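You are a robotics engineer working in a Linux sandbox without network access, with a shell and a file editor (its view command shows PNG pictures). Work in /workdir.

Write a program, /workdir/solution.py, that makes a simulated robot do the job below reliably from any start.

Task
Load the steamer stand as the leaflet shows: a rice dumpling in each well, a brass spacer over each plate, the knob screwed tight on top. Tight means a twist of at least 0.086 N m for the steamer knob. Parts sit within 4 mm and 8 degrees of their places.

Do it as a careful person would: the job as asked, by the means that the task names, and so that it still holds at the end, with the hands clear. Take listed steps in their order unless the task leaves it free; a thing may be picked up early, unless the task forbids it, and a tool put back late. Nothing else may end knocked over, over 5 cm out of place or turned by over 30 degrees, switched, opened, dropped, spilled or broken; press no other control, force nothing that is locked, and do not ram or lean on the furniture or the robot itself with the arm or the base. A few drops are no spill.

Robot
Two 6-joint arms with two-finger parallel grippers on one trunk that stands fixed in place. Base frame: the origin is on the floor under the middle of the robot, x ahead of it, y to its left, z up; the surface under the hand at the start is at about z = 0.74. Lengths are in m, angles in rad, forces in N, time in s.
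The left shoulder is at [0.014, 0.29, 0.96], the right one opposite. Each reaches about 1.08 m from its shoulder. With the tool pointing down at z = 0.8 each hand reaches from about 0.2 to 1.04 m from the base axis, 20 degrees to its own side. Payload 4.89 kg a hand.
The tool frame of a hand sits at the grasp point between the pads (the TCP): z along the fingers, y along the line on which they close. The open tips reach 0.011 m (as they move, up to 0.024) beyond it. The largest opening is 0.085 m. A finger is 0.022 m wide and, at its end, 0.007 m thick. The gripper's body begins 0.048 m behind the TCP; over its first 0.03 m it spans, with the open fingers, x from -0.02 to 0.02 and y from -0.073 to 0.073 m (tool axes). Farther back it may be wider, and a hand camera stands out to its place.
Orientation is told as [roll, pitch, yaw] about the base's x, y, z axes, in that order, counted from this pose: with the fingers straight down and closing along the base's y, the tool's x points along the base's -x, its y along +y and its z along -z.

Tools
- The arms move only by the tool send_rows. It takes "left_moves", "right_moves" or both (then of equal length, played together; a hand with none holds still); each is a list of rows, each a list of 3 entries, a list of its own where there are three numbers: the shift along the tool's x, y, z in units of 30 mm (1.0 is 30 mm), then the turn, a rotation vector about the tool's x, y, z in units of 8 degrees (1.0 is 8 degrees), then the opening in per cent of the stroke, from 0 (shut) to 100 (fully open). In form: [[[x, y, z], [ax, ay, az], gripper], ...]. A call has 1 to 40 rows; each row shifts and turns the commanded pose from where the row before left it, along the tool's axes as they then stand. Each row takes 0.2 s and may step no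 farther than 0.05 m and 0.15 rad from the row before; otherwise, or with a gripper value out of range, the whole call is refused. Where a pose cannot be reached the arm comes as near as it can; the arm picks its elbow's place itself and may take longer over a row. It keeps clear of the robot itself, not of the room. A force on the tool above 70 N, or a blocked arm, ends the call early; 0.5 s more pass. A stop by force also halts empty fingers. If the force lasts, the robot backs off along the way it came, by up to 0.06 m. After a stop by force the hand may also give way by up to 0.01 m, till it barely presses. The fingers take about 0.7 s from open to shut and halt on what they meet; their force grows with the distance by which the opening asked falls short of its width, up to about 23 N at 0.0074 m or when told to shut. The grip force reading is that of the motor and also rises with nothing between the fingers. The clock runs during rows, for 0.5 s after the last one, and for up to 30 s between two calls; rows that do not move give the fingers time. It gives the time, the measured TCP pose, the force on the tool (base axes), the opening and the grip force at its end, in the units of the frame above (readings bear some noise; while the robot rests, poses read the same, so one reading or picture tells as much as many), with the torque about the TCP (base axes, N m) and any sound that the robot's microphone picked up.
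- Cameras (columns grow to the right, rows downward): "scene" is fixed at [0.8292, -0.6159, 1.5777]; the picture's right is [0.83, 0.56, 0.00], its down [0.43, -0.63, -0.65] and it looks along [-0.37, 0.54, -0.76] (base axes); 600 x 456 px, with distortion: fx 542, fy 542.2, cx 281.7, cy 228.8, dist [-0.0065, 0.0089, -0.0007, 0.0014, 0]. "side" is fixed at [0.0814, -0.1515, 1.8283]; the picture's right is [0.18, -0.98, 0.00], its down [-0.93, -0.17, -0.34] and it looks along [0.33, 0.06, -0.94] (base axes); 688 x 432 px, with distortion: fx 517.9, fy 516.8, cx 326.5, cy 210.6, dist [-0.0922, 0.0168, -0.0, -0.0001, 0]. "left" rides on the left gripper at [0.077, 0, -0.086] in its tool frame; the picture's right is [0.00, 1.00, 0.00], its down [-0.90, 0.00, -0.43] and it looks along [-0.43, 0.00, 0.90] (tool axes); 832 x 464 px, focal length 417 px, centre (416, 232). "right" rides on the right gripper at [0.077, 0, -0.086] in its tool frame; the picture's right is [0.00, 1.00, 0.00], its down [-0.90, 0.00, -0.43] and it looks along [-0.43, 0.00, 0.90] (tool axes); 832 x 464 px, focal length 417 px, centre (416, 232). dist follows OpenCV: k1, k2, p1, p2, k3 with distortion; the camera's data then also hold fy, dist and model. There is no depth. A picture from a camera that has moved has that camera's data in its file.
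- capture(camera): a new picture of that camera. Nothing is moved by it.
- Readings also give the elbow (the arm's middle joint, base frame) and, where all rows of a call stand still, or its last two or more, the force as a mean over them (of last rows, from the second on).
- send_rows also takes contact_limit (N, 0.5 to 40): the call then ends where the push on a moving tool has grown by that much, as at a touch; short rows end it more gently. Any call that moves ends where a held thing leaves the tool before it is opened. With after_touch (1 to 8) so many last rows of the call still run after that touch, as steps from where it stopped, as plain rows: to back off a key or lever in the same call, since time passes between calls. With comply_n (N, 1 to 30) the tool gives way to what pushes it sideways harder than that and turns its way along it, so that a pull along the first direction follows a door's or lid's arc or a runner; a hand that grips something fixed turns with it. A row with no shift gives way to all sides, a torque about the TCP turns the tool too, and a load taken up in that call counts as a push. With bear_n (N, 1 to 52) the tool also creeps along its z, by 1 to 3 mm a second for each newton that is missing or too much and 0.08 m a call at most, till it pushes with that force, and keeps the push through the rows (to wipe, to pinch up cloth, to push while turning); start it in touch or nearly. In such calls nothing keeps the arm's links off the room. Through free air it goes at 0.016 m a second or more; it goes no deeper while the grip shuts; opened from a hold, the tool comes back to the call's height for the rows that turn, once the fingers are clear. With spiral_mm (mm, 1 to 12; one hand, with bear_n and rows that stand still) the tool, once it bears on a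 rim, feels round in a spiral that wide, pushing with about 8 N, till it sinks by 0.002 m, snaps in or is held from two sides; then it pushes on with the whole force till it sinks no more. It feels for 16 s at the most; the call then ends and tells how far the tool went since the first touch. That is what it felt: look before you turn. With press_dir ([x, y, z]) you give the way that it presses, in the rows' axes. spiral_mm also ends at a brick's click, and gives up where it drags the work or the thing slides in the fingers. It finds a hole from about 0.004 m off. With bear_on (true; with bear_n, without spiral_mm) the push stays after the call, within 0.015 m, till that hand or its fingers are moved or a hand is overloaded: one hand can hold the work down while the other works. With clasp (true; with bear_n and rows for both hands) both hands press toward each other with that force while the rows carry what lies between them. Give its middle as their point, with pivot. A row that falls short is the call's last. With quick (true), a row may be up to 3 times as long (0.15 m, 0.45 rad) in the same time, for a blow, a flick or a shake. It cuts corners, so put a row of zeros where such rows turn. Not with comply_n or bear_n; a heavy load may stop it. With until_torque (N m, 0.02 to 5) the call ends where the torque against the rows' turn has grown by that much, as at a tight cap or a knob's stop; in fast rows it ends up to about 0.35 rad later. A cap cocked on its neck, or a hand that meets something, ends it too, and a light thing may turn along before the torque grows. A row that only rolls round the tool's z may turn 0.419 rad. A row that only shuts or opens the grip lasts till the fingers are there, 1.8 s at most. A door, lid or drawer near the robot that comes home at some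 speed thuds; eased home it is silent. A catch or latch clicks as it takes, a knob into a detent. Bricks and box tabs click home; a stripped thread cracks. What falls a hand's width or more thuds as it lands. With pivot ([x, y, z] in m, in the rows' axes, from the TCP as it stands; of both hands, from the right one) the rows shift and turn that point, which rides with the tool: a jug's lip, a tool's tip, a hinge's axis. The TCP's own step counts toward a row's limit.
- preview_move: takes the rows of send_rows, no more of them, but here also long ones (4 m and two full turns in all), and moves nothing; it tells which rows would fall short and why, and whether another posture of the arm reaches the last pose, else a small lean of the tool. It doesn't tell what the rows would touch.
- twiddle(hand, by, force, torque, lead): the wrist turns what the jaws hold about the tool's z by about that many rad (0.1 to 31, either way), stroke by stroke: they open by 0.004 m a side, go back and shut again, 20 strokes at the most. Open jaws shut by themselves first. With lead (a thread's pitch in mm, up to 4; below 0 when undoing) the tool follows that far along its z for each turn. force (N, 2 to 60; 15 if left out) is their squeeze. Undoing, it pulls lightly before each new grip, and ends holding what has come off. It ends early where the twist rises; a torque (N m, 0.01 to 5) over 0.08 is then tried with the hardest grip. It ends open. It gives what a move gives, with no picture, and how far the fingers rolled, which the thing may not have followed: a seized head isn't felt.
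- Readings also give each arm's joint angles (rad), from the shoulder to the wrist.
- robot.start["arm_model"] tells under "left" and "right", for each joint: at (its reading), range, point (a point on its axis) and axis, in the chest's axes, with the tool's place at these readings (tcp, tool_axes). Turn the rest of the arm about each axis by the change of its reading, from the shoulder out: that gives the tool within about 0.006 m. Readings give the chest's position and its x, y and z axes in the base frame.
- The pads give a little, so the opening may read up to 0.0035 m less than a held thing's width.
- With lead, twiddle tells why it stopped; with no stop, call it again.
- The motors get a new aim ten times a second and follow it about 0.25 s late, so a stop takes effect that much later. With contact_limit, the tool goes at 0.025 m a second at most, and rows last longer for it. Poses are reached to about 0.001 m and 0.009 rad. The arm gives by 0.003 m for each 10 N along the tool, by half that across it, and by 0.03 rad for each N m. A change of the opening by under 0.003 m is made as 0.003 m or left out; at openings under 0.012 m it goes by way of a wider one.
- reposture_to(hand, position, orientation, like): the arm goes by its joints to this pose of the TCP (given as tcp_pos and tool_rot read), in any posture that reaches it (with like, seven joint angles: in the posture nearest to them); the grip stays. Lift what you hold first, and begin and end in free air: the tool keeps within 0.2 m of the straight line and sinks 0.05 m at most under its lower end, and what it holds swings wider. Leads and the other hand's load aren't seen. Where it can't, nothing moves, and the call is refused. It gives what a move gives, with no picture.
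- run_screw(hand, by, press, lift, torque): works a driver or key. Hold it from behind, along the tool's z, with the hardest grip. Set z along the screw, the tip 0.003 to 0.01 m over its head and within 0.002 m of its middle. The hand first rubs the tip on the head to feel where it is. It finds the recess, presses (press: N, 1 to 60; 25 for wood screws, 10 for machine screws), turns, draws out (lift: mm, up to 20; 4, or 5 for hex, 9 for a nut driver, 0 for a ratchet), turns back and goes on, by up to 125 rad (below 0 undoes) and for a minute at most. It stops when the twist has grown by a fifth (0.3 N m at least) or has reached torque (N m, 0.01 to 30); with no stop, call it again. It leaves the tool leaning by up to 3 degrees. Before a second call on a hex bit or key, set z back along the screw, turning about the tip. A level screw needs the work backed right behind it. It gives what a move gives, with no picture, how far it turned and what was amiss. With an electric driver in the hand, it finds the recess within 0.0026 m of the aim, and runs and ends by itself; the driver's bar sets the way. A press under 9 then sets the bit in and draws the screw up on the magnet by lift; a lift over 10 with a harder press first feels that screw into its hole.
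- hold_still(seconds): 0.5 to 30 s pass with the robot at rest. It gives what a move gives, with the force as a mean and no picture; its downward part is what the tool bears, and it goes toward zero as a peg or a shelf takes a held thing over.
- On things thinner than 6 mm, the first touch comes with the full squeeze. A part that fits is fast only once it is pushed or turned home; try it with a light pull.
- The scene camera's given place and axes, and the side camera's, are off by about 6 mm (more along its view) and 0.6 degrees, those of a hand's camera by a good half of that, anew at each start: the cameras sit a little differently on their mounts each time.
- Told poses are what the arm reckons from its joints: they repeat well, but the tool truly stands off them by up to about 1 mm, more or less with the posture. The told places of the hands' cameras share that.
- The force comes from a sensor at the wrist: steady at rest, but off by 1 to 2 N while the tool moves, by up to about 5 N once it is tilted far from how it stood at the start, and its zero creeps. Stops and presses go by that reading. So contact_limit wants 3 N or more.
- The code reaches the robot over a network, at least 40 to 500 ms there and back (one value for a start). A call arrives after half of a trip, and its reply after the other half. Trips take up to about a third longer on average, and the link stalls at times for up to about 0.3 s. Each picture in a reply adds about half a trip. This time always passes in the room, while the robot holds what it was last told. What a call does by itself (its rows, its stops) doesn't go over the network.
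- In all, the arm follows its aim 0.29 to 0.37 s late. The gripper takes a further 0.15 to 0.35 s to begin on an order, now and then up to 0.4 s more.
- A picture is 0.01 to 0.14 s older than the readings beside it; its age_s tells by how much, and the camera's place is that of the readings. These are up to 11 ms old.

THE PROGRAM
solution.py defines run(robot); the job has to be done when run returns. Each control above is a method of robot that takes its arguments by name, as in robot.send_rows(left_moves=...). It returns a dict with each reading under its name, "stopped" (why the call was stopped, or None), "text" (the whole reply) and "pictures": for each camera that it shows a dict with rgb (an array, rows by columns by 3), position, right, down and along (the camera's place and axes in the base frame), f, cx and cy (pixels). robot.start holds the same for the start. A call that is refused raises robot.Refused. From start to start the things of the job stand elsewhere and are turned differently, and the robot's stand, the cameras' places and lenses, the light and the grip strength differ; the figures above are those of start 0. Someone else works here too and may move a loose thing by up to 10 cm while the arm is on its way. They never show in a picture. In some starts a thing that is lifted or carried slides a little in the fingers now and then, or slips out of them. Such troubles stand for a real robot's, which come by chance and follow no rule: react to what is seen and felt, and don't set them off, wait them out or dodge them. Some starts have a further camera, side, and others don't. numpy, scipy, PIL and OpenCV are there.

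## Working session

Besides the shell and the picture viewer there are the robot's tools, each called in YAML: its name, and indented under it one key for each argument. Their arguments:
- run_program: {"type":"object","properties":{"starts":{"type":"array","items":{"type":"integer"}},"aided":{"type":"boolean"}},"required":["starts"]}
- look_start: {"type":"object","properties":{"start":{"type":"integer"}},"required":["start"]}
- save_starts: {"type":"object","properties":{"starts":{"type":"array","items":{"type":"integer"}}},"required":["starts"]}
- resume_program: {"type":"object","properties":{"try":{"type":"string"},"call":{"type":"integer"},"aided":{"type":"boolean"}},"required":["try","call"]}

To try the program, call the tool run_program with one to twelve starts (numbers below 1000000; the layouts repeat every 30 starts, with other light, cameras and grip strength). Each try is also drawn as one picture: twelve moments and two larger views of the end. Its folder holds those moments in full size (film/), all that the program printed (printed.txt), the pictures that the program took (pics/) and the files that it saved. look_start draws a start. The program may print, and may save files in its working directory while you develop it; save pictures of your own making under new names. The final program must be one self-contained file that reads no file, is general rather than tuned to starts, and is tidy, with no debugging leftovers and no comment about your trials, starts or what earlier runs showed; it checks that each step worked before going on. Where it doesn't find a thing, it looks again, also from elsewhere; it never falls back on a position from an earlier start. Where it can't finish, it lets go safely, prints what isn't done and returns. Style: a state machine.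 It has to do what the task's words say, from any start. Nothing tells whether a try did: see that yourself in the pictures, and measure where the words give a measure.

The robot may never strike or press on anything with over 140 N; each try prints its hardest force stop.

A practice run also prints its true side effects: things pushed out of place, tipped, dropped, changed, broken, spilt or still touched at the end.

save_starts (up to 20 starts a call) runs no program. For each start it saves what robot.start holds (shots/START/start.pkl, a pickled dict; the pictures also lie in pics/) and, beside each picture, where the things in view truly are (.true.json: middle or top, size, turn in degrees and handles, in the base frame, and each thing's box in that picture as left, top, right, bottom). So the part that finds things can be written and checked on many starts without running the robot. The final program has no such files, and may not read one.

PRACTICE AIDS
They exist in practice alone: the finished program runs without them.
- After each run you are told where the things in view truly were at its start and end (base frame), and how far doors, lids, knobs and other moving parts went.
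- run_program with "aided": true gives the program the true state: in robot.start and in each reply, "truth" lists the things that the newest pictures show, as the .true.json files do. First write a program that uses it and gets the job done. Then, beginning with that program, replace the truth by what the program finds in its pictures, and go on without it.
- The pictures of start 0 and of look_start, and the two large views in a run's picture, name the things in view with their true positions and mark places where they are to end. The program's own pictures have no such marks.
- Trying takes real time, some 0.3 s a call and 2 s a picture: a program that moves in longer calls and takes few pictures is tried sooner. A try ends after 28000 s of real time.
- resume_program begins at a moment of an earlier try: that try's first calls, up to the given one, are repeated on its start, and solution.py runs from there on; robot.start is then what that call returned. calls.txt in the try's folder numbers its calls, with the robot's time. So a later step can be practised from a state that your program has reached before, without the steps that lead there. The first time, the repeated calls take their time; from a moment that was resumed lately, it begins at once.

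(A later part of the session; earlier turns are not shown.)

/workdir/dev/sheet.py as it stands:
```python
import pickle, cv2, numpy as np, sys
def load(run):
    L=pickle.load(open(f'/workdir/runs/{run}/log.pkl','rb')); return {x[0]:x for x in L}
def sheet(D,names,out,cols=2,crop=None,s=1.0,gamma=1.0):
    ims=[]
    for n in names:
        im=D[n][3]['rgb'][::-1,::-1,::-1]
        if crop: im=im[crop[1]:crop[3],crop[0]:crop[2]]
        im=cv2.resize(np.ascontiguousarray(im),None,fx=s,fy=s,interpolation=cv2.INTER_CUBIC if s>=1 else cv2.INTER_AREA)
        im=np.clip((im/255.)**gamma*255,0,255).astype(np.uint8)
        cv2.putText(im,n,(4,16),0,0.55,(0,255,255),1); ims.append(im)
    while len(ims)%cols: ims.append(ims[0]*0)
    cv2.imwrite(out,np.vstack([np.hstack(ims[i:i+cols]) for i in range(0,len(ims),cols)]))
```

View /workdir/view/a.png

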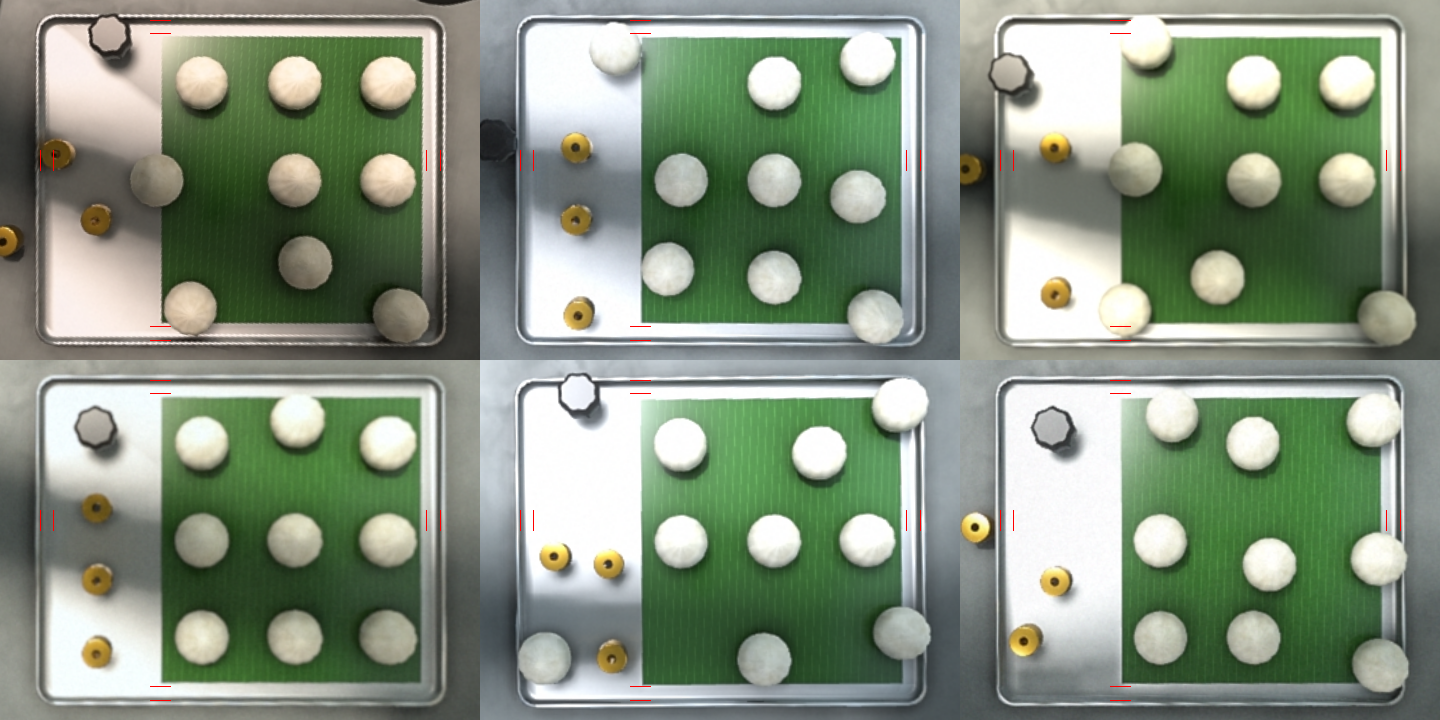

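```bash
cd /workdir; ls; ls runs; wc -l src/* dev/*; cat src/a_geom.py src/b_shapes.py
```

```text
dev
pics
runs
shots
solution.py
src
start0
view
003_start0
004_start0
005_start0
006_start0
007_start0
008_start0
009_start11
009_start13
009_start23
009_start29
009_start3
009_start5
010_start0
010_start23
  103 src/a_geom.py
  106 src/b_shapes.py
  349 src/c_vision.py
  170 src/d_hand.py
  590 src/e_job.py
   43 dev/ba0.py
   64 dev/base.py
    6 dev/build.sh
    4 dev/crop.py
   77 dev/debug.py
   32 dev/e1.py
   28 dev/e2.py
   74 dev/e3.py
   18 dev/e4.py
   23 dev/e5.py
   52 dev/lib.py
   55 dev/meas.py
   31 dev/meas2.py
    2 dev/mounts.pkl
   13 dev/sheet.py
   15 dev/summ.py
 1855 total
"""Loads a steamer stand: three plates with a dumpling in each well, a spacer over each plate, the knob on top.

The left hand fetches the plates and the right hand everything else. Parts are found by fitting their
outlines to pictures of the hand cameras. Lengths are in metres; yaw and tilt are in degrees.
"""
import copy
import math
from dataclasses import dataclass, field, replace
from functools import cached_property

import cv2
import numpy as np
from scipy.spatial.transform import Rotation

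TABLE = 0.740
UP = np.array([0.0, 0.0, 1.0])


# ---------------------------------------------------------------- geometry

def unit(v):
    return v / (np.linalg.norm(v, axis=-1, keepdims=True) + 1e-12)


def turn(vector):
    return Rotation.from_rotvec(vector).as_matrix()


def turn_of(matrix):
    return Rotation.from_matrix(matrix).as_rotvec()


def about_z(yaw):
    return turn(UP * math.radians(yaw))


def heading(yaw):
    return about_z(yaw)[:, 0]


def bearing(v):
    return math.degrees(math.atan2(v[1], v[0]))


def wrap(angle, period=360.0):
    return (angle + period / 2) % period - period / 2


def apart(a, b):
    """Distance as seen from above."""
    return math.hypot(a[0] - b[0], a[1] - b[1])


def at_height(point, z):
    return np.array([point[0], point[1], z])


def skew(v):
    return np.cross(np.eye(3), v)


def swing(a, b):
    """The least rotation that takes the direction a to b."""
    axis = np.cross(a, b)
    return turn(unit(axis) * math.atan2(np.linalg.norm(axis), a @ b))


@dataclass
class Pose:
    pos: np.ndarray
    rot: np.ndarray = field(default_factory=lambda: np.eye(3))

    def __matmul__(self, other):
        return Pose(self.place(other.pos), self.rot @ other.rot)

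    def inverse(self):
        return Pose(-self.pos @ self.rot, self.rot.T)

    def place(self, points):
        return points @ self.rot.T + self.pos

    def local(self, points):
        return (points - self.pos) @ self.rot

    def shifted(self, shift):
        return Pose(self.pos + shift, self.rot)

    def stepped(self, step):
        """The pose after a shift (step[:3]) and a turn (step[3:]) in the base's axes."""
        return Pose(self.pos + step[:3], turn(step[3:]) @ self.rot)

    def step_from(self, other):
        return np.r_[self.pos - other.pos, turn_of(self.rot @ other.rot.T)]

    @property
    def yaw(self):
        return bearing(self.rot[:, 0])

    @property
    def lean(self):
        return math.degrees(math.acos(np.clip(self.rot[2, 2], -1, 1)))


# ---------------------------------------------------------------- the parts' shapes

def circle(radius, z, count, centre=(0.0, 0.0)):
    a = np.linspace(0, 2 * math.pi, count, endpoint=False)
    return np.c_[centre[0] + radius * np.cos(a), centre[1] + radius * np.sin(a), np.full(count, z)]


def lobed(radius, z, count=64):
    """The outline of the knob's head."""
    line = circle(1.0, z, count)
    line[:, :2] *= radius * (0.947 + 0.053 * np.cos(8 * np.arctan2(line[:, 1:2], line[:, :1])))
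    return line


def frame(x, y, z):
    """Points every 4 mm along a rectangle."""
    corners = np.array([[x[0], y[0], z], [x[1], y[0], z], [x[1], y[1], z], [x[0], y[1], z]])
    return np.vstack([np.linspace(a, b, round(apart(a, b) / 0.004), endpoint=False)
                      for a, b in zip(corners, np.roll(corners, -1, 0))])


def lathe(profile, count=48):
    """Points on the body of revolution with this list of (radius, height)."""
    return np.vstack([circle(radius, z, count) for radius, z in profile])


@dataclass(eq=False)
class Shape:
    """What a part shows to a camera; its origin is the middle of its foot."""
    name: str
    radius: float
    height: float
    bodies: list = field(default_factory=list)     # convex point sets, each with the number of outline points
    creases: list = field(default_factory=list)    # closed lines
    skirts: list = field(default_factory=list)     # closed lines that show only on the side toward the camera
    spots: np.ndarray = field(default_factory=lambda: np.zeros((0, 3)))
    yaws: tuple = (0,)                              # the turns that look different
    slack: float = 0.0004                           # how far a true outline may stray from this one

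    def contours(self, eye):
        """Points and directions of the edges that are seen from eye, all in the part's own axes."""
        points, ways = [], []
        for line, whole in [(line, True) for line in self.creases] + [(line, False) for line in self.skirts]:
            shown = whole | (((eye - line) * line)[:, :2].sum(1) > 0)
            points.append(line[shown])
            ways.append((np.roll(line, -1, 0) - np.roll(line, 1, 0))[shown])
        for body, count in self.bodies:
            rays = (body - eye) @ swing(UP, unit(body.mean(0) - eye))
            flat = (rays[:, :2] / rays[:, 2:]).astype(np.float32)
            hull = cv2.convexHull(flat, returnPoints=False).ravel()
            hull = np.r_[hull, hull[0]]
            run = np.r_[0, np.cumsum(np.linalg.norm(np.diff(flat[hull], axis=0), axis=1))]
            marks = (np.arange(count) + 0.5) / count * run[-1]
            side = np.searchsorted(run, marks) - 1
            share = ((marks - run[side]) / (run[side + 1] - run[side]))[:, None]
            first, second = body[hull[side]], body[hull[side + 1]]
            points.append(first + share * (second - first))
            ways.append(second - first)
        return np.vstack(points), unit(np.vstack(ways))


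WELL_OFFSET = 0.0425
WELLS = np.array([WELL_OFFSET * heading(120 * k) + 0.0025 * UP for k in range(3)])
STEAM_HOLES = np.array([radius * heading(60 + 120 * k + side) + 0.012 * UP for k in range(3) for radius, side in
                        [(0.044, 0), (0.054, -7), (0.054, 7), (0.063, -13), (0.063, 0), (0.063, 13)]])
DUMPLING_PROFILE = [(0.011, 0.0), (0.0158, 0.003), (0.018, 0.0065), (0.0193, 0.0105), (0.0193, 0.0155),
                    (0.0183, 0.0195), (0.016, 0.0235), (0.0122, 0.0275), (0.001, 0.036)]

PLATE = Shape("plate", 0.075, 0.028,
              bodies=[(lathe([(0.075, 0.0145)], 120), 90), (lathe([(0.012, 0.012), (0.012, 0.028)]), 20)],
              creases=[circle(0.028, 0.012, 20, well) for well in WELLS] + [circle(0.0034, 0.028, 8)],
              spots=STEAM_HOLES, yaws=tuple(range(0, 120, 3)))
PLATE_RIM = Shape("plate", 0.075, 0.028, bodies=PLATE.bodies[:1])
DUMPLING = Shape("dumpling", 0.0185, 0.035, bodies=[(lathe(DUMPLING_PROFILE), 64)], slack=0.0008)
SPACER = Shape("spacer", 0.011, 0.018, bodies=[(lathe([(0.011, 0.0), (0.011, 0.018)]), 48)],
               creases=[circle(0.0034, 0.018, 12)])
KNOB = Shape("knob", 0.016, 0.028, creases=[lobed(0.016, 0.0247), lobed(0.0126, 0.028)],
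             skirts=[lobed(0.016, 0.0118)], yaws=tuple(range(0, 45, 5)))
TRAY_FLOOR = TABLE + 0.004
BOARD_TOP = TABLE + 0.008
LEAF_SIDES = np.array([0.1985, 0.219])
TRAY = Shape("tray", 0.19, 0.0125, creases=[frame((-0.1905, 0.1115), (-0.1205, 0.1205), 0.0125)])

ROD_TOP = TABLE + 0.159
TIER_FEET = [TABLE + 0.012 + 0.046 * tier for tier in range(3)]
KNOB_SEAT = TABLE + 0.150
STAND = Shape("stand", 0.060, 0.159,
              bodies=[(lathe([(0.060, 0.001)], 96), 80), (lathe([(0.0127, 0.004), (0.0127, 0.012)]), 16),
                      (lathe([(0.003, 0.012), (0.003, 0.158)], 24), 50)])
PLATES_ON_ROD = [Shape("plate", 0.075, 0.028, creases=PLATE.creases[:3], spots=STEAM_HOLES, yaws=PLATE.yaws,
                       bodies=PLATE.bodies + [(lathe([(0.003, 0.046), (0.003, ROD_TOP - foot - 0.001)], 24), 30)])
                 for foot in TIER_FEET]
ROD_END = Shape("rod", 0.003, 0.0, bodies=[(lathe([(0.003, -0.025), (0.003, -0.001)], 24), 24)], slack=0.0012)

# The parts' surfaces as points, which the hands keep clear of.
SKINS = {
    "dumpling": lathe(DUMPLING_PROFILE, 20),
    "spacer": lathe([(0.011, 0.004), (0.011, 0.011), (0.011, 0.018), (0.004, 0.018)], 16),
    "knob": lathe([(0.010, 0.004), (0.016, 0.012), (0.016, 0.019), (0.016, 0.025), (0.008, 0.028)], 20),
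    "plate": np.vstack([circle(0.075, 0.0145, 72), lathe([(0.012, 0.020), (0.012, 0.028)], 12)]),
    "stand": np.vstack([circle(0.060, 0.002, 48), lathe([(0.003, z) for z in np.linspace(0.012, 0.159, 30)], 4)]),
    "tray": np.vstack([frame((-0.1905 - out, 0.1115 + out), (-0.1205 - out, 0.1205 + out), z)
                       for out, z in ((0.003, 0.011), (0.0, 0.0125), (-0.002, 0.011), (-0.004, 0.006))]),
}
```

```bash
cd /workdir; cat src/c_vision.py
```

```text
# ---------------------------------------------------------------- pictures

BINS = 12    # classes of edge direction


class View:
    """One picture of a hand camera. mount corrects the camera's told place and axes (a shift and a turn)."""

    def __init__(self, picture, mount):
        self.rgb = picture["rgb"].astype(np.float32)
        axes = Rotation.from_matrix(np.stack([picture[k] for k in ("right", "down", "along")], 1)).as_matrix()
        self.told = Pose(np.array(picture["position"], float), axes)
        self.mount = mount.copy()
        self.camera = self.told @ Pose(mount[:3], turn(mount[3:]))
        self.f = float(picture["f"])
        self.centre = np.array([picture["cx"], picture["cy"]], float) - 0.5
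        self.clear = np.zeros(self.rgb.shape[:2], np.uint8)
        self.clear[4:-4, 4:-4] = 1

    def project(self, points):
        rays = self.camera.local(points)
        return rays[..., :2] / np.maximum(rays[..., 2:], 0.01) * self.f + self.centre

    def on_level(self, pixels, z):
        """Where the rays through these pixels meet the level z."""
        flat = (np.asarray(pixels, float) - self.centre) / self.f
        rays = np.concatenate([flat, np.ones(flat.shape[:-1] + (1,))], -1) @ self.camera.rot.T
        return self.camera.pos + rays * (z - self.camera.pos[2]) / np.minimum(rays[..., 2:], -0.05)

    def pixel_size(self, point):
        return max(self.camera.local(point)[2], 0.05) / self.f

    def without(self, things, margin):
        """The same view with the outlines of these convex point sets left out of all measurements."""
        view = copy.copy(self)
        view.clear = self.clear.copy()
        for points in things:
            hull = cv2.convexHull(np.round(np.clip(self.project(points), -4000, 4000)).astype(np.int32))
            cv2.fillConvexPoly(view.clear, hull, 0)
            cv2.polylines(view.clear, [hull], True, 0, 2 * margin)
        return view

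    def index(self, pixels):
        """Flat indices of pixels; those outside the picture land on its hidden border."""
        rows, columns = self.clear.shape
        return (np.clip(pixels[..., 1] + 0.5, 0, rows - 1).astype(np.int32) * columns
                + np.clip(pixels[..., 0] + 0.5, 0, columns - 1).astype(np.int32))

    def sees(self, pixels):
        return self.clear.ravel()[self.index(pixels)] > 0

    @staticmethod
    def sample(image, pixels):
        grid = np.ascontiguousarray(pixels, np.float32).reshape(len(pixels), -1, 2)
        values = cv2.remap(image, grid, None, cv2.INTER_LINEAR, borderMode=cv2.BORDER_REPLICATE)
        return values.reshape(pixels.shape[:-1] + image.shape[2:])

    @cached_property
    def smooth(self):
        return cv2.GaussianBlur(self.rgb, (0, 0), 0.9)

    @cached_property
    def grey(self):
        return self.smooth.mean(2)

    @cached_property
    def slopes(self):
        return [cv2.Sobel(self.smooth, cv2.CV_32F, *order, scale=1 / (8 * math.sqrt(3))) for order in ((1, 0), (0, 1))]

    @cached_property
    def level(self):
        return cv2.GaussianBlur(self.grey, (0, 0), 4) + 25

    @cached_property
    def edge_maps(self):
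        """For each direction, how near each pixel lies to an edge whose normal has that direction (0 to 1)."""
        gx, gy = self.slopes
        xx, yy, xy = (gx * gx).sum(2), (gy * gy).sum(2), (gx * gy).sum(2)
        angle = 0.5 * np.arctan2(2 * xy, xx - yy)
        strength = np.sqrt(np.hypot(xx - yy, 2 * xy))
        grid = np.dstack(np.meshgrid(*[np.arange(n, dtype=np.float32) for n in strength.shape[::-1]]))
        across = np.dstack([np.cos(angle), np.sin(angle)])
        crest = (strength >= self.sample(strength, grid + across)) & (strength >= self.sample(strength, grid - across))
        weight = np.clip((strength / self.level - 0.008) / 0.022, 0, 1) * crest
        maps = []
        for k in range(BINS):
            facing = np.clip((np.cos(2 * (angle - k * math.pi / BINS)) - 0.6) / 0.25, 0, 1)
            near = cv2.dilate((weight * facing).astype(np.float32), np.ones((3, 3), np.uint8))
            maps.append(cv2.GaussianBlur(near, (0, 0), 1.0).ravel())
        return np.array(maps)

    @cached_property
    def spot_strength(self):
        """How much darker each pixel is than its ring of neighbours."""
        best = np.zeros_like(self.grey)
        for size in (1.0, 2.2):
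            image = cv2.GaussianBlur(np.log(self.grey + 25), (0, 0), size)
            xx, yy, xy = (cv2.Sobel(image, cv2.CV_32F, *order, scale=0.25) for order in ((2, 0), (0, 2), (1, 1)))
            best = np.maximum(best, ((xx + yy) / 2 - np.hypot((xx - yy) / 2, xy)) * (size ** 2 + 1.5))
        return best

    @cached_property
    def spot_map(self):
        near = cv2.dilate(np.clip((self.spot_strength - 0.008) / 0.025, 0, 1), np.ones((3, 3), np.uint8))
        return cv2.GaussianBlur(near, (0, 0), 1.2).ravel()

    def edges_of(self, shape, pose):
        """The shape's edge points in the base frame, their pixels and their normals in the picture."""
        points, ways = shape.contours(pose.local(self.camera.pos))
        points = pose.place(points)
        pixels = self.project(points)
        along = unit(self.project(points + 0.0005 * ways @ pose.rot.T) - pixels)
        return points, pixels, np.c_[along[:, 1], -along[:, 0]]

    def find_edges(self, pixels, normals, reach):
        """How far along each normal the likeliest edge lies, and how much it is to be trusted."""
        steps = np.arange(-reach - 0.5, reach + 0.51, 0.5)
        line = pixels[:, None] + steps[None, :, None] * normals[:, None]
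        aside = np.c_[-normals[:, 1], normals[:, 0]][:, None]
        gx, gy = (sum(self.sample(s, line + k * aside) for k in (-1.5, 0, 1.5)) / 3 for s in self.slopes)
        nx, ny = normals[:, 0, None, None], normals[:, 1, None, None]
        across, along = np.linalg.norm(gx * nx + gy * ny, axis=2), np.linalg.norm(gy * nx - gx * ny, axis=2)
        crest = (across[:, 1:-1] >= across[:, :-2]) & (across[:, 1:-1] > across[:, 2:])
        crest &= (across > 1.5 * along)[:, 1:-1] & self.sees(line)[:, 1:-1]
        merit = crest * across[:, 1:-1] * np.exp(-(steps[1:-1] / reach) ** 2)
        rows, best = np.arange(len(pixels)), merit.argmax(1) + 1
        before, peak, after = (across[rows, best + k] for k in (-1, 0, 1))
        offset = steps[best] + np.clip(0.25 * (after - before) / (2 * peak - before - after + 1e-6), -0.25, 0.25)
        trust = np.clip((peak / self.sample(self.level, pixels) - 0.005) / 0.02, 0, 1)
        return offset, trust * (merit.max(1) > 0)

    def find_spots(self, pixels, reach):
        """The shift from each pixel to the nearest dark spot, and how much it is to be trusted."""
        steps = np.arange(-math.ceil(reach), math.ceil(reach) + 1)
        grid = np.dstack(np.meshgrid(steps, steps)).reshape(-1, 2)
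        around = np.round(pixels)[:, None] + grid
        strength = self.sample(self.spot_strength, around)
        peak = around[np.arange(len(pixels)), (strength * np.exp(-(grid ** 2).sum(1) / (2 * reach) ** 2)).argmax(1)]
        patch = np.dstack(np.meshgrid([-2, -1, 0, 1, 2], [-2, -1, 0, 1, 2])).reshape(-1, 2)
        values = self.sample(self.spot_strength, peak[:, None] + patch)
        mass = np.maximum(values - 0.4 * values[:, 12:13], 0) + 1e-9
        shift = peak + mass @ patch / mass.sum(1, keepdims=True) - pixels
        return shift, np.clip((values[:, 12] - 0.008) / 0.02, 0, 1) * self.sees(pixels)

    def motion(self, points, origin):
        """How the points' pixels move with a shift of the part and a turn about its origin (n x 2 x 6)."""
        rays = self.camera.local(points)
        slope = np.zeros((len(points), 2, 3))
        slope[:, 0, 0] = slope[:, 1, 1] = 1
        slope[:, :, 2] = -rays[:, :2] / rays[:, 2:]
        slope = slope * (self.f / rays[:, 2, None, None]) @ self.camera.rot.T
        return np.concatenate([slope, np.cross((points - origin)[:, None], slope)], 2)


@dataclass(eq=False)
class Sighting:
    """A shape fitted to one view. info and pull are the normal equations of a further step from pose."""
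    shape: Shape
    view: View
    pose: Pose
    info: np.ndarray
    pull: np.ndarray
    match: float     # share of the visible edge points that lie on an edge
    shown: float     # share of the edge points that are visible
    spots: int       # steam holes found in their places


def doubt(across, height, lean=0.2, yaw=30.0):
    """Standard deviations of a pose, as a step in the base's axes."""
    return np.r_[across, across, height, np.radians([lean, lean, yaw])]


def fit(shape, view, guess, spread, reaches=(5, 3, 2, 2)):
    """Draws the shape onto the edges and spots near guess; spread tells how far guess is in doubt."""
    pose, stiffness = guess, np.diag(1 / spread ** 2)
    play = shape.slack / view.pixel_size(guess.pos)
    for reach in reaches:
        points, pixels, normals = view.edges_of(shape, pose)
        visible = view.sees(pixels)
        miss, trust = view.find_edges(pixels, normals, reach + round(play / 2))
        trust = trust * visible
        rows = np.einsum("ni,nij->nj", normals, view.motion(points, pose.pos))
        edges = len(rows)
        if len(shape.spots):
            points = pose.place(shape.spots)
            shift, spot_trust = view.find_spots(view.project(points), reach)
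            rows = np.vstack([rows, view.motion(points, pose.pos).reshape(-1, 6)])
            miss, trust = np.r_[miss, shift.ravel()], np.r_[trust, 4 * np.repeat(spot_trust, 2)]
        scale = max(0.3 * reach, 0.6 * play)
        step = np.zeros(6)
        for _ in range(6):
            weight = trust / (1 + ((miss - rows @ step) / scale) ** 2) / scale ** 2
            info = rows.T @ (rows * weight[:, None])
            step = np.linalg.solve(info + stiffness, rows.T @ (weight * miss) - stiffness @ pose.step_from(guess))
        pose, miss = pose.stepped(step), miss - rows @ step
    hit = (np.abs(miss) < max(1.2, play)) & (trust > 0.25)
    return Sighting(shape, view, pose, info, rows.T @ (weight * miss), hit[:edges].sum() / max(visible.sum(), 10),
                    visible.mean(), int(hit[edges:].reshape(-1, 2).all(1).sum()))


def rate(shape, view, pose, shifts):
    """For each shift of the pose, how well the shape's edges and spots agree with the picture (0 to 1)."""
    points, _, normals = view.edges_of(shape, pose)
    facing = np.round(np.arctan2(normals[:, 1], normals[:, 0]) * BINS / math.pi).astype(int) % BINS
    index = view.index(view.project(points + shifts[:, None]))
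    visible = view.clear.ravel()[index]
    total, count = (view.edge_maps[facing, index] * visible).sum(1), visible.sum(1)
    if len(shape.spots):
        index = view.index(view.project(pose.place(shape.spots) + shifts[:, None]))
        visible = view.clear.ravel()[index]
        total, count = total + 8 * (view.spot_map[index] * visible).sum(1), count + 8 * visible.sum(1)
    return total / (count + 0.1 * len(points) + 5)


def level_grid(reach, step):
    line = np.arange(-round(reach / step), round(reach / step) + 1) * step
    return np.dstack(np.meshgrid(line, line, 0.0)).reshape(-1, 3)


def best_fit(shape, view, tries, shifts, spread):
    """Fits the shape from that one of the tries, and that shift of it, which agrees best with the picture."""
    rates = np.array([rate(shape, view, pose, shifts) for pose in tries]) - 3 * np.linalg.norm(shifts, axis=1)
    which, where = np.unravel_index(rates.argmax(), rates.shape)
    return fit(shape, view, tries[which].shifted(shifts[where]), spread)


def search(shape, view, guess, spread, reach, yaws=None):
    """Fits the shape within reach of guess, at any of the turns in yaws."""
    ray = guess.pos - view.camera.pos
    rises = [0.0] if spread[2] < 0.004 else [-spread[2], 0.0, spread[2]]
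    tries = [Pose(guess.pos + ray * rise / min(ray[2], -0.1), guess.rot @ about_z(yaw))
             for yaw in yaws or shape.yaws for rise in rises]
    return best_fit(shape, view, tries, level_grid(reach, 2 * view.pixel_size(guess.pos)), spread)


def fuse(sightings, guess, spread, mount_spread=1e-6):
    """The pose, and the camera's mount, that suit all the sightings best; also their worst disagreement (m)."""
    mount = sightings[-1].view.mount
    info = np.diag(1 / np.r_[spread, np.broadcast_to(mount_spread, 6)] ** 2)
    pull, terms = np.zeros(12), []
    for s in sightings:
        ray, axes = s.pose.pos - s.view.camera.pos, s.view.camera.rot
        lever = np.block([[axes, -skew(ray) @ axes], [np.zeros((3, 3)), axes]])
        noise = lever @ np.diag([0.0002 ** 2] * 3 + [0.0008 ** 2] * 3) @ lever.T
        noise[:3, :3] += np.outer(ray, ray) * (0.4 * s.shape.slack / s.shape.radius) ** 2
        soften = np.linalg.inv(np.eye(6) + s.info @ noise)
        rows = np.hstack([np.eye(6), -lever])
        miss = s.pose.step_from(guess) + lever @ (mount - s.view.mount)
        info += rows.T @ soften @ s.info @ rows
        pull += rows.T @ soften @ (s.info @ miss + s.pull)
        terms.append((rows, miss, ray))
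    step = np.linalg.solve(info, pull)
    worst = max(np.linalg.norm(np.cross((rows @ step - miss)[:3], unit(ray))) for rows, miss, ray in terms)
    return guess.stepped(step[:6]), mount + step[6:], worst


def scan(shape, view, z, least, most=24):
    """The places in the whole view, best first, where the shape would fit if it stood upright on the level z."""
    found = []
    rows, columns = view.clear.shape
    corners = view.on_level([[0, 0], [columns, 0], [0, rows], [columns, rows]], z)
    low = np.maximum(corners.min(0), view.camera.pos - 0.42)
    high = np.minimum(corners.max(0), view.camera.pos + 0.42)
    for x in np.arange(low[0], high[0] + 0.04, 0.04):
        for y in np.arange(low[1], high[1] + 0.04, 0.04):
            middle = np.array([x, y, z])
            if np.any(np.abs(view.project(middle) - view.centre) > view.centre + 30):
                continue
            shifts = level_grid(0.021, 2 * view.pixel_size(middle))
            rates = rate(shape, view, Pose(middle), shifts)
            for _ in range(2):
                best = rates.argmax()
                found.append((rates[best], middle + shifts[best]))
                rates = rates * (np.linalg.norm(shifts - shifts[best], axis=1) > shape.radius)
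    places = []
    for value, place in sorted(found, key=lambda item: -item[0]):
        if value > least and len(places) < most and all(apart(place, other) > shape.radius for other in places):
            places.append(place)
    return places


def colour_at(view, points):
    """The median colour at those of the points that are in clear view."""
    pixels = view.project(points)
    pixels = pixels[view.sees(pixels)]
    return np.median(view.sample(view.smooth, pixels), 0) if len(pixels) else np.zeros(3)


def is_brass(colour):
    return colour[0] > 1.7 * colour[2] + 5 and 0.66 * colour[0] < colour[1] < 0.97 * colour[0] + 3 and colour[1] > 1.5 * colour[2]


def is_green(colour):
    return (colour[..., 1] > 1.12 * colour[..., 0]) & (colour[..., 1] > 1.12 * colour[..., 2]) & (colour[..., 1] > 20)


def has_dark_edge(s):
    """Whether a band inside the knob's outline is darker than the ground outside; its top may glare."""
    def band(radius, z):
        return s.view.sample(s.view.grey, s.view.project(s.pose.place(lobed(radius, z))))
    inside = np.min([band(radius, z) for radius, z in ((0.0152, 0.0255), (0.0143, 0.0263), (0.0134, 0.027))], 0)
    return np.mean(inside < 0.88 * band(0.021, 0.015)) > 0.6


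def convinces(s):
    """Whether the sighting really shows its part."""
    if s.shape is DUMPLING:
        colour = colour_at(s.view, s.pose.place(circle(0.011, 0.022, 16)))
        return s.match > 0.55 and s.shown > 0.6 and colour.min() > max(25, 0.62 * colour.max())
    if s.shape is SPACER:
        return s.match > 0.5 and s.shown > 0.6 and is_brass(colour_at(s.view, s.pose.place(circle(0.008, 0.014, 16))))
    if s.shape is KNOB:
        return s.match > 0.5 and s.shown > 0.6 and has_dark_edge(s)
    if len(s.shape.spots):
        return s.match > 0.4 and s.spots >= 4
    return s.match > 0.6 and s.shown > 0.15


def shows_rod(view, pos, foot):
    """Whether the rod rises from a stand or plate that stands on the level foot at pos."""
    end = Pose(pos + UP * (ROD_TOP - foot))
    return search(ROD_END, view, end, doubt(0.002, 0.002), 0.003).match > 0.55


def detect(shape, view, z, play=0.003):
    """All the convincing sightings of an upright shape whose foot is within about play of the level z."""
    plate = len(shape.spots) > 0
    spread = doubt(0.004, play, 5 if plate else 0.2)
    found = [search(shape, view, Pose(place), spread, 0.004 if plate else 0.002)
             for place in scan(PLATE_RIM if plate else shape, view, z, 0.3, 5 if plate else 20)]
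    found = [s for s in found if convinces(s) and s.shown > 0.55 and (s.spots >= 6 or not plate)]
    return sorted(found, key=lambda s: -s.match)


def find_tray(view):
    """The tray's pose, from the green leaf that lines its one end; None unless all the leaf is in view."""
    green = cv2.morphologyEx(is_green(view.smooth).astype(np.uint8) * view.clear, cv2.MORPH_OPEN, np.ones((3, 3)))
    count, labels, stats, _ = cv2.connectedComponentsWithStats(green)
    if count < 2:
        return None
    ground = view.on_level(np.argwhere(labels == 1 + stats[1:, cv2.CC_STAT_AREA].argmax())[:, ::-1], TRAY_FLOOR)
    centre, sides, yaw = cv2.minAreaRect((ground[:, :2] * 1000).astype(np.float32))
    if np.abs(np.sort(sides) / 1000 - LEAF_SIDES).max() > 0.012:
        return None
    yaw += 0 if sides[0] < sides[1] else 90
    ends = [Pose(at_height(np.array(centre) / 1000, TABLE), about_z(yaw + flip)) for flip in (0, 180)]
    return max(ends, key=lambda pose: rate(TRAY, view, pose, level_grid(0.002, 0.002)).max())
```

```bash
cd /workdir; cat src/d_hand.py; cat dev/debug.py dev/build.sh dev/lib.py
```

```text
# ---------------------------------------------------------------- the hands

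FULL_OPENING = 0.085
FINGERS_DOWN = np.diag([-1.0, 1.0, -1.0])
CAMERA = Pose(np.array([0.077, 0.0, -0.0866]), turn([0, -0.4435, 0]) @ about_z(90))    # in the tool's axes
TRAVEL_HEIGHT = ROD_TOP + 0.062    # the hand, and what it holds, pass over the stand at this height


class Trouble(Exception):
    """A step went wrong; the program takes stock and tries it again."""


def tool(yaw, tilt=0.0):
    """The tool's axes. A tilt above zero swings the fingers ahead, away from the camera's side."""
    return about_z(yaw) @ turn([0, -math.radians(tilt), 0]) @ FINGERS_DOWN


def box(x, y, z):
    return np.array([[i, j, k] for i in x for j in y for k in z], float)


def finger_tip(opening):
    """How far the finger tips reach beyond the TCP."""
    return math.sqrt(0.057 ** 2 - (opening / 2 - 0.0055) ** 2) - 0.034


def finger_parts(opening):
    """The two fingers and their links as convex point sets in the tool's axes."""
    inner, tip = opening / 2, finger_tip(opening)
    pad = np.vstack([box((-0.011, 0.011), (inner, inner + 0.0075), (tip,)),
                     box((-0.011, 0.011), (inner, inner + 0.017), (tip - 0.0375,))])
    link = np.vstack([box((-0.016, 0.016), (inner, inner + 0.027), (tip - 0.041,)),
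                      box((-0.0195, 0.0195), (0.0, min(inner + 0.043, 0.073)), (-0.075,))])
    return [part * (1, side, 1) for part in (pad, link) for side in (1, -1)]


def clearance(pose, opening, width, points):
    """How near the points come to the hand while its fingers go from opening to width; below zero they are inside."""
    inner, outer, tip = width / 2, opening / 2, finger_tip(width)
    blocks = np.array([    # least and greatest x, |y| and z
        [(-0.011, inner, tip - 0.010), (0.011, outer + 0.0085, tip)],
        [(-0.011, inner, tip - 0.024), (0.011, outer + 0.0130, tip - 0.010)],
        [(-0.012, inner, tip - 0.042), (0.012, outer + 0.0170, tip - 0.024)],
        [(-0.020, -1.00, -0.085), (0.020, outer + 0.0450, tip - 0.042)],
        [(-0.0375, -1.0, -0.180), (0.0375, 0.050, -0.085)],
        [(-0.055, -1.00, -0.122), (0.100, 0.030, -0.084)],
        [(-0.070, -1.00, -0.300), (0.070, 0.070, -0.180)]])
    local = pose.local(points)
    local[:, 1] = np.abs(local[:, 1])
    local = local[(local[:, 1] < 0.10) & (np.abs(local[:, 0]) < 0.13) & (local[:, 2] < 0.05)][:, None]
    beyond = np.maximum(blocks[:, 0] - local, local - blocks[:, 1])
    return np.min(np.linalg.norm(np.maximum(beyond, 0), axis=2) + np.minimum(beyond.max(2), 0), initial=0.03)


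class Hand:
    """One arm with its gripper and camera."""

    def __init__(self, robot, side):
        self.robot, self.side = robot, side
        self.sign = 1 if side == "left" else -1
        self.base = np.array(robot.start["arm_model"][side]["point"][0])
        self.mount, self.calibrated = np.zeros(6), False
        self.bias = np.zeros(6)    # the camera's account of the tool's pose, less the arm's
        self.note(robot.start)
        self.opening = min(self.width, FULL_OPENING)

    def note(self, reply):
        self.reading = Pose(np.array(reply[self.side + "_tcp_pos"], float),
                            Rotation.from_euler("xyz", reply[self.side + "_tool_rot"]).as_matrix() @ FINGERS_DOWN)
        self.pose = self.reading.stepped(self.bias)
        self.width = reply[self.side + "_gripper_width"]
        self.squeeze = reply[self.side + "_gripper_force"]
        self.torque = np.array(reply[self.side + "_torque"], float)

    def look(self, hide_fingers=True):
        view = View(self.robot.capture(camera=self.side)["pictures"][self.side], self.mount)
        self.pose = view.told @ CAMERA.inverse()
        self.bias = self.pose.step_from(self.reading)
        return self.without_fingers(view) if hide_fingers else view

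    def without_fingers(self, view):
        return view.without([self.pose.place(part) for part in finger_parts(self.width)], 3 if self.calibrated else 16)

    def neutral(self, pose):
        """The yaw at which the arm's last joint is in the middle of its range."""
        wrist = pose.place(np.array([0, 0, -0.242])) - self.base
        return bearing(wrist) + self.sign * math.degrees(math.asin(min(0.134 / math.hypot(*wrist[:2]), 1)))

    def twist(self, pose):
        return wrap(bearing(pose.rot[:, 1]) - 90 - self.neutral(pose))

    def suits(self, pose):
        """A quick test that the pose keeps the last joint off its ends and the wrist off the shoulder."""
        return abs(self.twist(pose)) < 160 and apart(pose.place(np.array([0, 0, -0.242])), self.base) > 0.30

    def viewpoint(self, target, distance, tilt, yaw):
        """The pose in which the camera looks straight at target."""
        rot = tool(yaw, tilt)
        return Pose(target - rot @ CAMERA.place(UP * distance), rot)

    def rows(self, goals, stride=0.04):
        """Rows that lead straight from goal to goal, turning the way that the last joint allows."""
        rows, here = [], self.pose
        for goal in goals:
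            start, (first, last) = here, (self.neutral(pose) + self.twist(pose) for pose in (here, goal))
            upright = about_z(-first) @ start.rot
            lean = turn_of(about_z(-last) @ goal.rot @ upright.T)
            angle = math.hypot(math.radians(last - first), np.linalg.norm(lean))
            count = max(1, math.ceil(max(np.linalg.norm(goal.pos - start.pos), 0.3 * angle) / stride))
            for share in np.arange(1, count + 1) / count:
                there = Pose(start.pos + share * (goal.pos - start.pos),
                             about_z(first + share * (last - first)) @ turn(share * lean) @ upright)
                step, here = here.inverse() @ there, there
                rows.append([(step.pos / 0.03).tolist(), (np.degrees(turn_of(step.rot)) / 8).tolist(), self.percent])
        return rows

    @property
    def percent(self):
        return float(100 * self.opening / FULL_OPENING)

    def reaches(self, goals):
        stride = 0.06
        while len(self.rows(goals, stride)) > 40:
            stride *= 1.3
        return "fall short" not in self.robot.preview_move(**{self.side + "_moves": self.rows(goals, stride)})["text"]

    def send(self, rows, **options):
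        """Plays the rows and tells whether the stop that the options ask for has ended them."""
        reply = self.robot.send_rows(**{self.side + "_moves": rows}, **options)
        self.note(reply)
        if any("out of reach" in key for key in reply):
            raise Trouble(f"the {self.side} hand fell short of its pose")
        if reply["stopped"] and (not options or "left the tool" in reply["stopped"]):
            raise Trouble(reply["stopped"])
        return bool(reply["stopped"])

    def move(self, *goals, opening=None, stride=0.04):
        if opening is not None:
            self.opening = opening
        rows = self.rows(goals, stride)
        for first in range(0, len(rows), 40):
            self.send(rows[first:first + 40])

    def feel(self, goal, force, stride=0.005):
        """Goes toward goal till the push grows by force; tells whether it did."""
        return self.send(self.rows([goal], stride)[:40], contact_limit=force)

    def grip(self, opening):
        self.opening = opening
        self.send([[[0, 0, 0], [0, 0, 0], self.percent]])

    def route(self, goal):
        """The way to goal that passes over everything on the table."""
        if apart(goal.pos, self.pose.pos) < 0.01 and np.allclose(goal.rot, self.pose.rot, atol=0.1):
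            return [goal]
        return [raised(pose) for pose in (self.pose, goal) if pose.pos[2] < TRAVEL_HEIGHT - 0.005] + [goal]

    def travel(self, goal, opening=None):
        self.move(*self.route(goal), opening=opening)

    def park(self):
        goal = Pose(np.array([0.45, 0.56 * self.sign, TABLE + 0.34]), tool(0))
        if np.linalg.norm(goal.pos - self.pose.pos) > 0.02:
            self.travel(goal)


def raised(pose):
    return Pose(at_height(pose.pos, max(pose.pos[2], TRAVEL_HEIGHT)), pose.rot)




# ======== dev only ========
import pickle, time, json, traceback
np.set_printoptions(precision=1, suppress=True, linewidth=200)
_LOG = open('log.txt', 'w'); _ST = {'n': 0, 'truth': [], 't': 0, 'pics': []}
def log(*a): print(*a, file=_LOG, flush=True)
class _Robot:
    def __init__(s, r): s._r = r; s.start = r.start; s.Refused = r.Refused
    def __getattr__(s, name):
        f = getattr(s._r, name)
        def call(**kw):
            r = f(**kw); _ST['n'] += 1
            if r.get('truth'): _ST['truth'] = r['truth']
            _ST['t'] = r.get('time_s', _ST['t'])
            if name == 'preview_move':
                if 'fall short' in r['text']: log('    preview:', r['text'][:150])
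            elif name != 'capture':
                sd = 'left' if 'left_moves' in kw or kw.get('hand') == 'left' else 'right'
                extra = {k: v for k, v in r.items() if not k.startswith(('left_', 'right_', 'chest')) and 'joints allow' not in k and k not in ('text', 'pictures', 'truth', 'time_s') and v is not None}
                opts = {k: v for k, v in kw.items() if not k.endswith('_moves') and k != 'press_dir'}
                log(f"    #{_ST['n']} t={_ST['t']} {sd[0]} {np.array(r[sd+'_tcp_pos'])*1000} w={r[sd+'_gripper_width']*1000:.1f} g={r[sd+'_gripper_force']} Fz={r[sd+'_force'][2]}", *[f'{k}={v}' for k, v in opts.items()], str(extra).replace('; the commanded pose is now the measured one', '').replace('the force on the tool changed by as much as was asked', 'TOUCH') if extra else '')
            return r
        return call
def _near(shape, pose):
    name = {'plate': 'steamer plate', 'dumpling': 'rice dumpling', 'spacer': 'brass spacer', 'stand': 'steamer stand'}.get(shape.name, 'knob')
    c = pose.place(UP * shape.height / 2)
    T = [t for t in _ST['truth'] if name in t['name']]
    if not T: return ''
    t = min(T, key=lambda t: np.linalg.norm(t['centre'] - c))
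    return f"err={(c - t['centre']) * 1000} tilt={t['tilt']}" + (f" dyaw={wrap(pose.yaw - t['yaw'] - 90, 120):.1f}" if shape.name == 'plate' else '')
def _desc(s): return f"{s.shape.name} m={s.match:.2f} sh={s.shown:.2f} sp={s.spots} p={s.pose.pos*1000} lean={s.pose.lean:.1f} {_near(s.shape, s.pose)}"
_look0 = Hand.look
def _look(self, *a, **k):
    v = _look0(self, *a, **k); v.tag = _ST['n']
    log(f"    #{_ST['n']} look {self.side} yaw={bearing(self.pose.rot[:,1])-90:.0f}")
    _ST['pics'].append(dict(n=_ST['n'], side=self.side, mount=self.mount, width=self.width, cal=self.calibrated, fits=[], state=_ST.get('state')))
    return v
Hand.look = _look
_best0, _detect0 = best_fit, detect
def best_fit(shape, view, *a, **k):
    s = _best0(shape, view, *a, **k)
    if not _ST.get('quiet'):
        log('      fit', _desc(s), 'OK' if convinces(s) else 'no'); _rec(s)
    return s
def _rec(s):
    key = [k for k, v in globals().items() if v is s.shape] or [f'PLATES_ON_ROD[{PLATES_ON_ROD.index(s.shape)}]']
    _ST['pics'][-1]['fits'].append((key[0], s.pose.pos, s.pose.rot, s.match))
def detect(shape, view, *a, **k):
    _ST['quiet'] = True; F = _detect0(shape, view, *a, **k); _ST['quiet'] = False
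    log('      detect', shape.name, ' '.join(f'{s.match:.2f}@{s.pose.pos[0]:.3f},{s.pose.pos[1]:.3f}' for s in F))
    for s in F: _rec(s)
    return F
def _wrap_state(name):
    f = getattr(Loader, name)
    def g(self, *a, **k):
        _ST['state'] = f'{name} {self.label}'; log(f"{name} [{self.label}] t={_ST['t']} call={_ST['n']} cpu={time.process_time():.0f}")
        try: r = f(self, *a, **k)
        except Exception as e: log('  !!', type(e).__name__, e); raise
        if name == 'plan' and self.grasp is not None: log(f"      grasp p={self.grasp.pos*1000} yaw={bearing(self.grasp.rot[:,1])-90:.0f} twist={self.hand.twist(self.grasp):.0f} well={self.well} seat_yaw={wrap(self.top.yaw+self.seat_yaw):.0f} gap={1000*clearance(self.grasp,self.grip.open_to,self.grip.widths[1]-.004,self.obstacles(self.part)):.1f}")
        if name == 'calibrate': log('      mount', a[0].mount * 1000)
        if name == 'check' and self.dumplings: log('      wells', {w: (s.pose.pos - self.top.place(WELLS[w])) * 1000 for w, s in self.dumplings.items()})
        return r
    g.__name__ = name; setattr(Loader, name, g)
for _n in _STATES: _wrap_state(_n) if hasattr(Loader, _n) else None
_held0, _top0 = Loader.sight_held, Loader.note_top
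def _held(self, view):
    before = self.held; _held0(self, view); d = (self.hand.pose @ self.held).step_from(self.hand.pose @ before)
    log(f"      held {self.held.pos*1000} moved {d[:3]*1000} {np.degrees(d[3:])} {_near(self.shape, self.hand.pose @ self.held)}")
def _top(self, hand, S):
    _top0(self, hand, S); log(f"      top {self.top.pos*1000} yaw={self.top.yaw:.1f} {_near(self.top_shape()[0], self.top)}")
Loader.sight_held, Loader.note_top = _held, _top
def run(robot):
    L = Loader(_Robot(robot))
    try: L.run()
    except Exception: log(traceback.format_exc()); print(traceback.format_exc()[-900:])
    finally: pickle.dump(_ST['pics'], open('fits.pkl', 'wb'))
#!/bin/bash
cd /workdir; cat src/*.py > solution.py
if [ "$1" != clean ]; then
echo "_STATES='find_stand find_part plan pick carry aim follow_stand thread set_dumpling screw_knob tighten check recover finish calibrate seek_stack set_upright turn_plate find_fallen'.split()" >> solution.py
cat dev/debug.py >> solution.py; [ -n "$1" ] && echo "$1" >> solution.py; fi
python3 -c "import ast;ast.parse(open('/workdir/solution.py').read())" && wc -l solution.py
import sys, pickle, glob, time, types
sys.path.insert(0,'/workdir/dev')
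import numpy as np
np.set_printoptions(precision=2,suppress=True,linewidth=170)
_src=''.join(open(f).read() for f in sorted(glob.glob('/workdir/src/*.py')))
exec(compile(_src,'solution','exec'))
from sheet import load
def draw(view, items, crop=None, s=2, gamma=0.8, label=''):
    im=np.clip((view.rgb[:,:,::-1]/255.)**gamma*255,0,255).astype(np.uint8)
    im=im.copy(); edge=cv2.morphologyEx(view.clear,cv2.MORPH_GRADIENT,np.ones((2,2),np.uint8))>0; im[edge]=(255,128,0)
    im=cv2.resize(im,None,fx=s,fy=s,interpolation=cv2.INTER_CUBIC)
    for shape,pose in items:
        _,px,_=view.edges_of(shape,pose)
        for u in px: cv2.circle(im,tuple(np.round(np.clip((u+.5)*s-.5,-9999,9999)).astype(int).tolist()),1,(0,0,255),-1)
        for u in view.project(pose.place(shape.spots)): cv2.circle(im,tuple(np.round(np.clip((u+.5)*s-.5,-9999,9999)).astype(int).tolist()),int(4*s),(0,255,0),1)
    if crop is not None:
        cx,cy,w,h=crop; im=cv2.getRectSubPix(im,(int(w*s),int(h*s)),(float(int(cx*s)),float(int(cy*s))))
    im=np.ascontiguousarray(im[::-1,::-1]); cv2.putText(im,label,(4,14),0,0.45,(0,255,255),1)
    return im
def tile(ims,out,cols):
    ims=list(ims)
    while len(ims)%cols: ims.append(ims[0]*0)
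    cv2.imwrite(out,np.vstack([np.hstack(ims[i:i+cols]) for i in range(0,len(ims),cols)]))
def truths(rec,name): return [t for t in rec[4] if t['name']==name]
def tpose(t,h): return Pose(np.array(t['centre'])-UP*h/2, about_z(t['yaw']+90))
CAM=Pose(np.array([0.077,0,-0.0866]),Rotation.from_matrix(np.array([[0,1,0],[-0.903,0,-0.429],[-0.429,0,0.903]]).T).as_matrix())
MOUNTS=pickle.load(open('/workdir/dev/mounts.pkl','rb'))
def mview(rec,m,margin=4):
    v=View(rec[3],m); H=v.told@CAM.inverse()
    if margin:
        v=v.without([H.place(p) for p in finger_parts(rec[2][rec[1]+'_gripper_width'])],margin)
    v.hand=H
    return v
import json, os
def run_dir(r): return glob.glob(f'/workdir/runs/{r}')[0]
def pic_of(run,n,side=None):
    f=glob.glob(f'{run_dir(run)}/pics/{n:03d}_{side or "*"}.png')[0]; j=json.load(open(f[:-4]+'.json'))
    j['rgb']=cv2.imread(f)[:,:,::-1]; return j
def fits_of(run): return {p['n']:p for p in pickle.load(open(run_dir(run)+'/fits.pkl','rb'))}
def view_of(run,n,margin=3):
    P=fits_of(run)[n]; v=View(pic_of(run,n,P['side']),P['mount']); H=v.told@CAMERA.inverse()
    if margin: v=v.without([H.place(p) for p in finger_parts(P['width'])],margin)
    v.hand=H; v.rec=P; v.items=[(eval(k),Pose(p,r)) for k,p,r,m in P['fits']]
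    return v
def show(run,ns,out='/workdir/view/a.png',cols=3,s=0.7,zoom=None,marks=True,gamma=0.8):
    ims=[]
    for n in ns:
        r,n=(run,n) if isinstance(n,int) else n
        v=view_of(r,n); lab=f"{r} #{n} {v.rec['state']}"
        crop=(416,232,740,464) if not zoom else (*v.project(v.items[0][1].place(UP*.012)),zoom,zoom)
        ims.append(draw(v,v.items if marks else [],crop,s,gamma,lab))
    tile(ims,out,cols)
```

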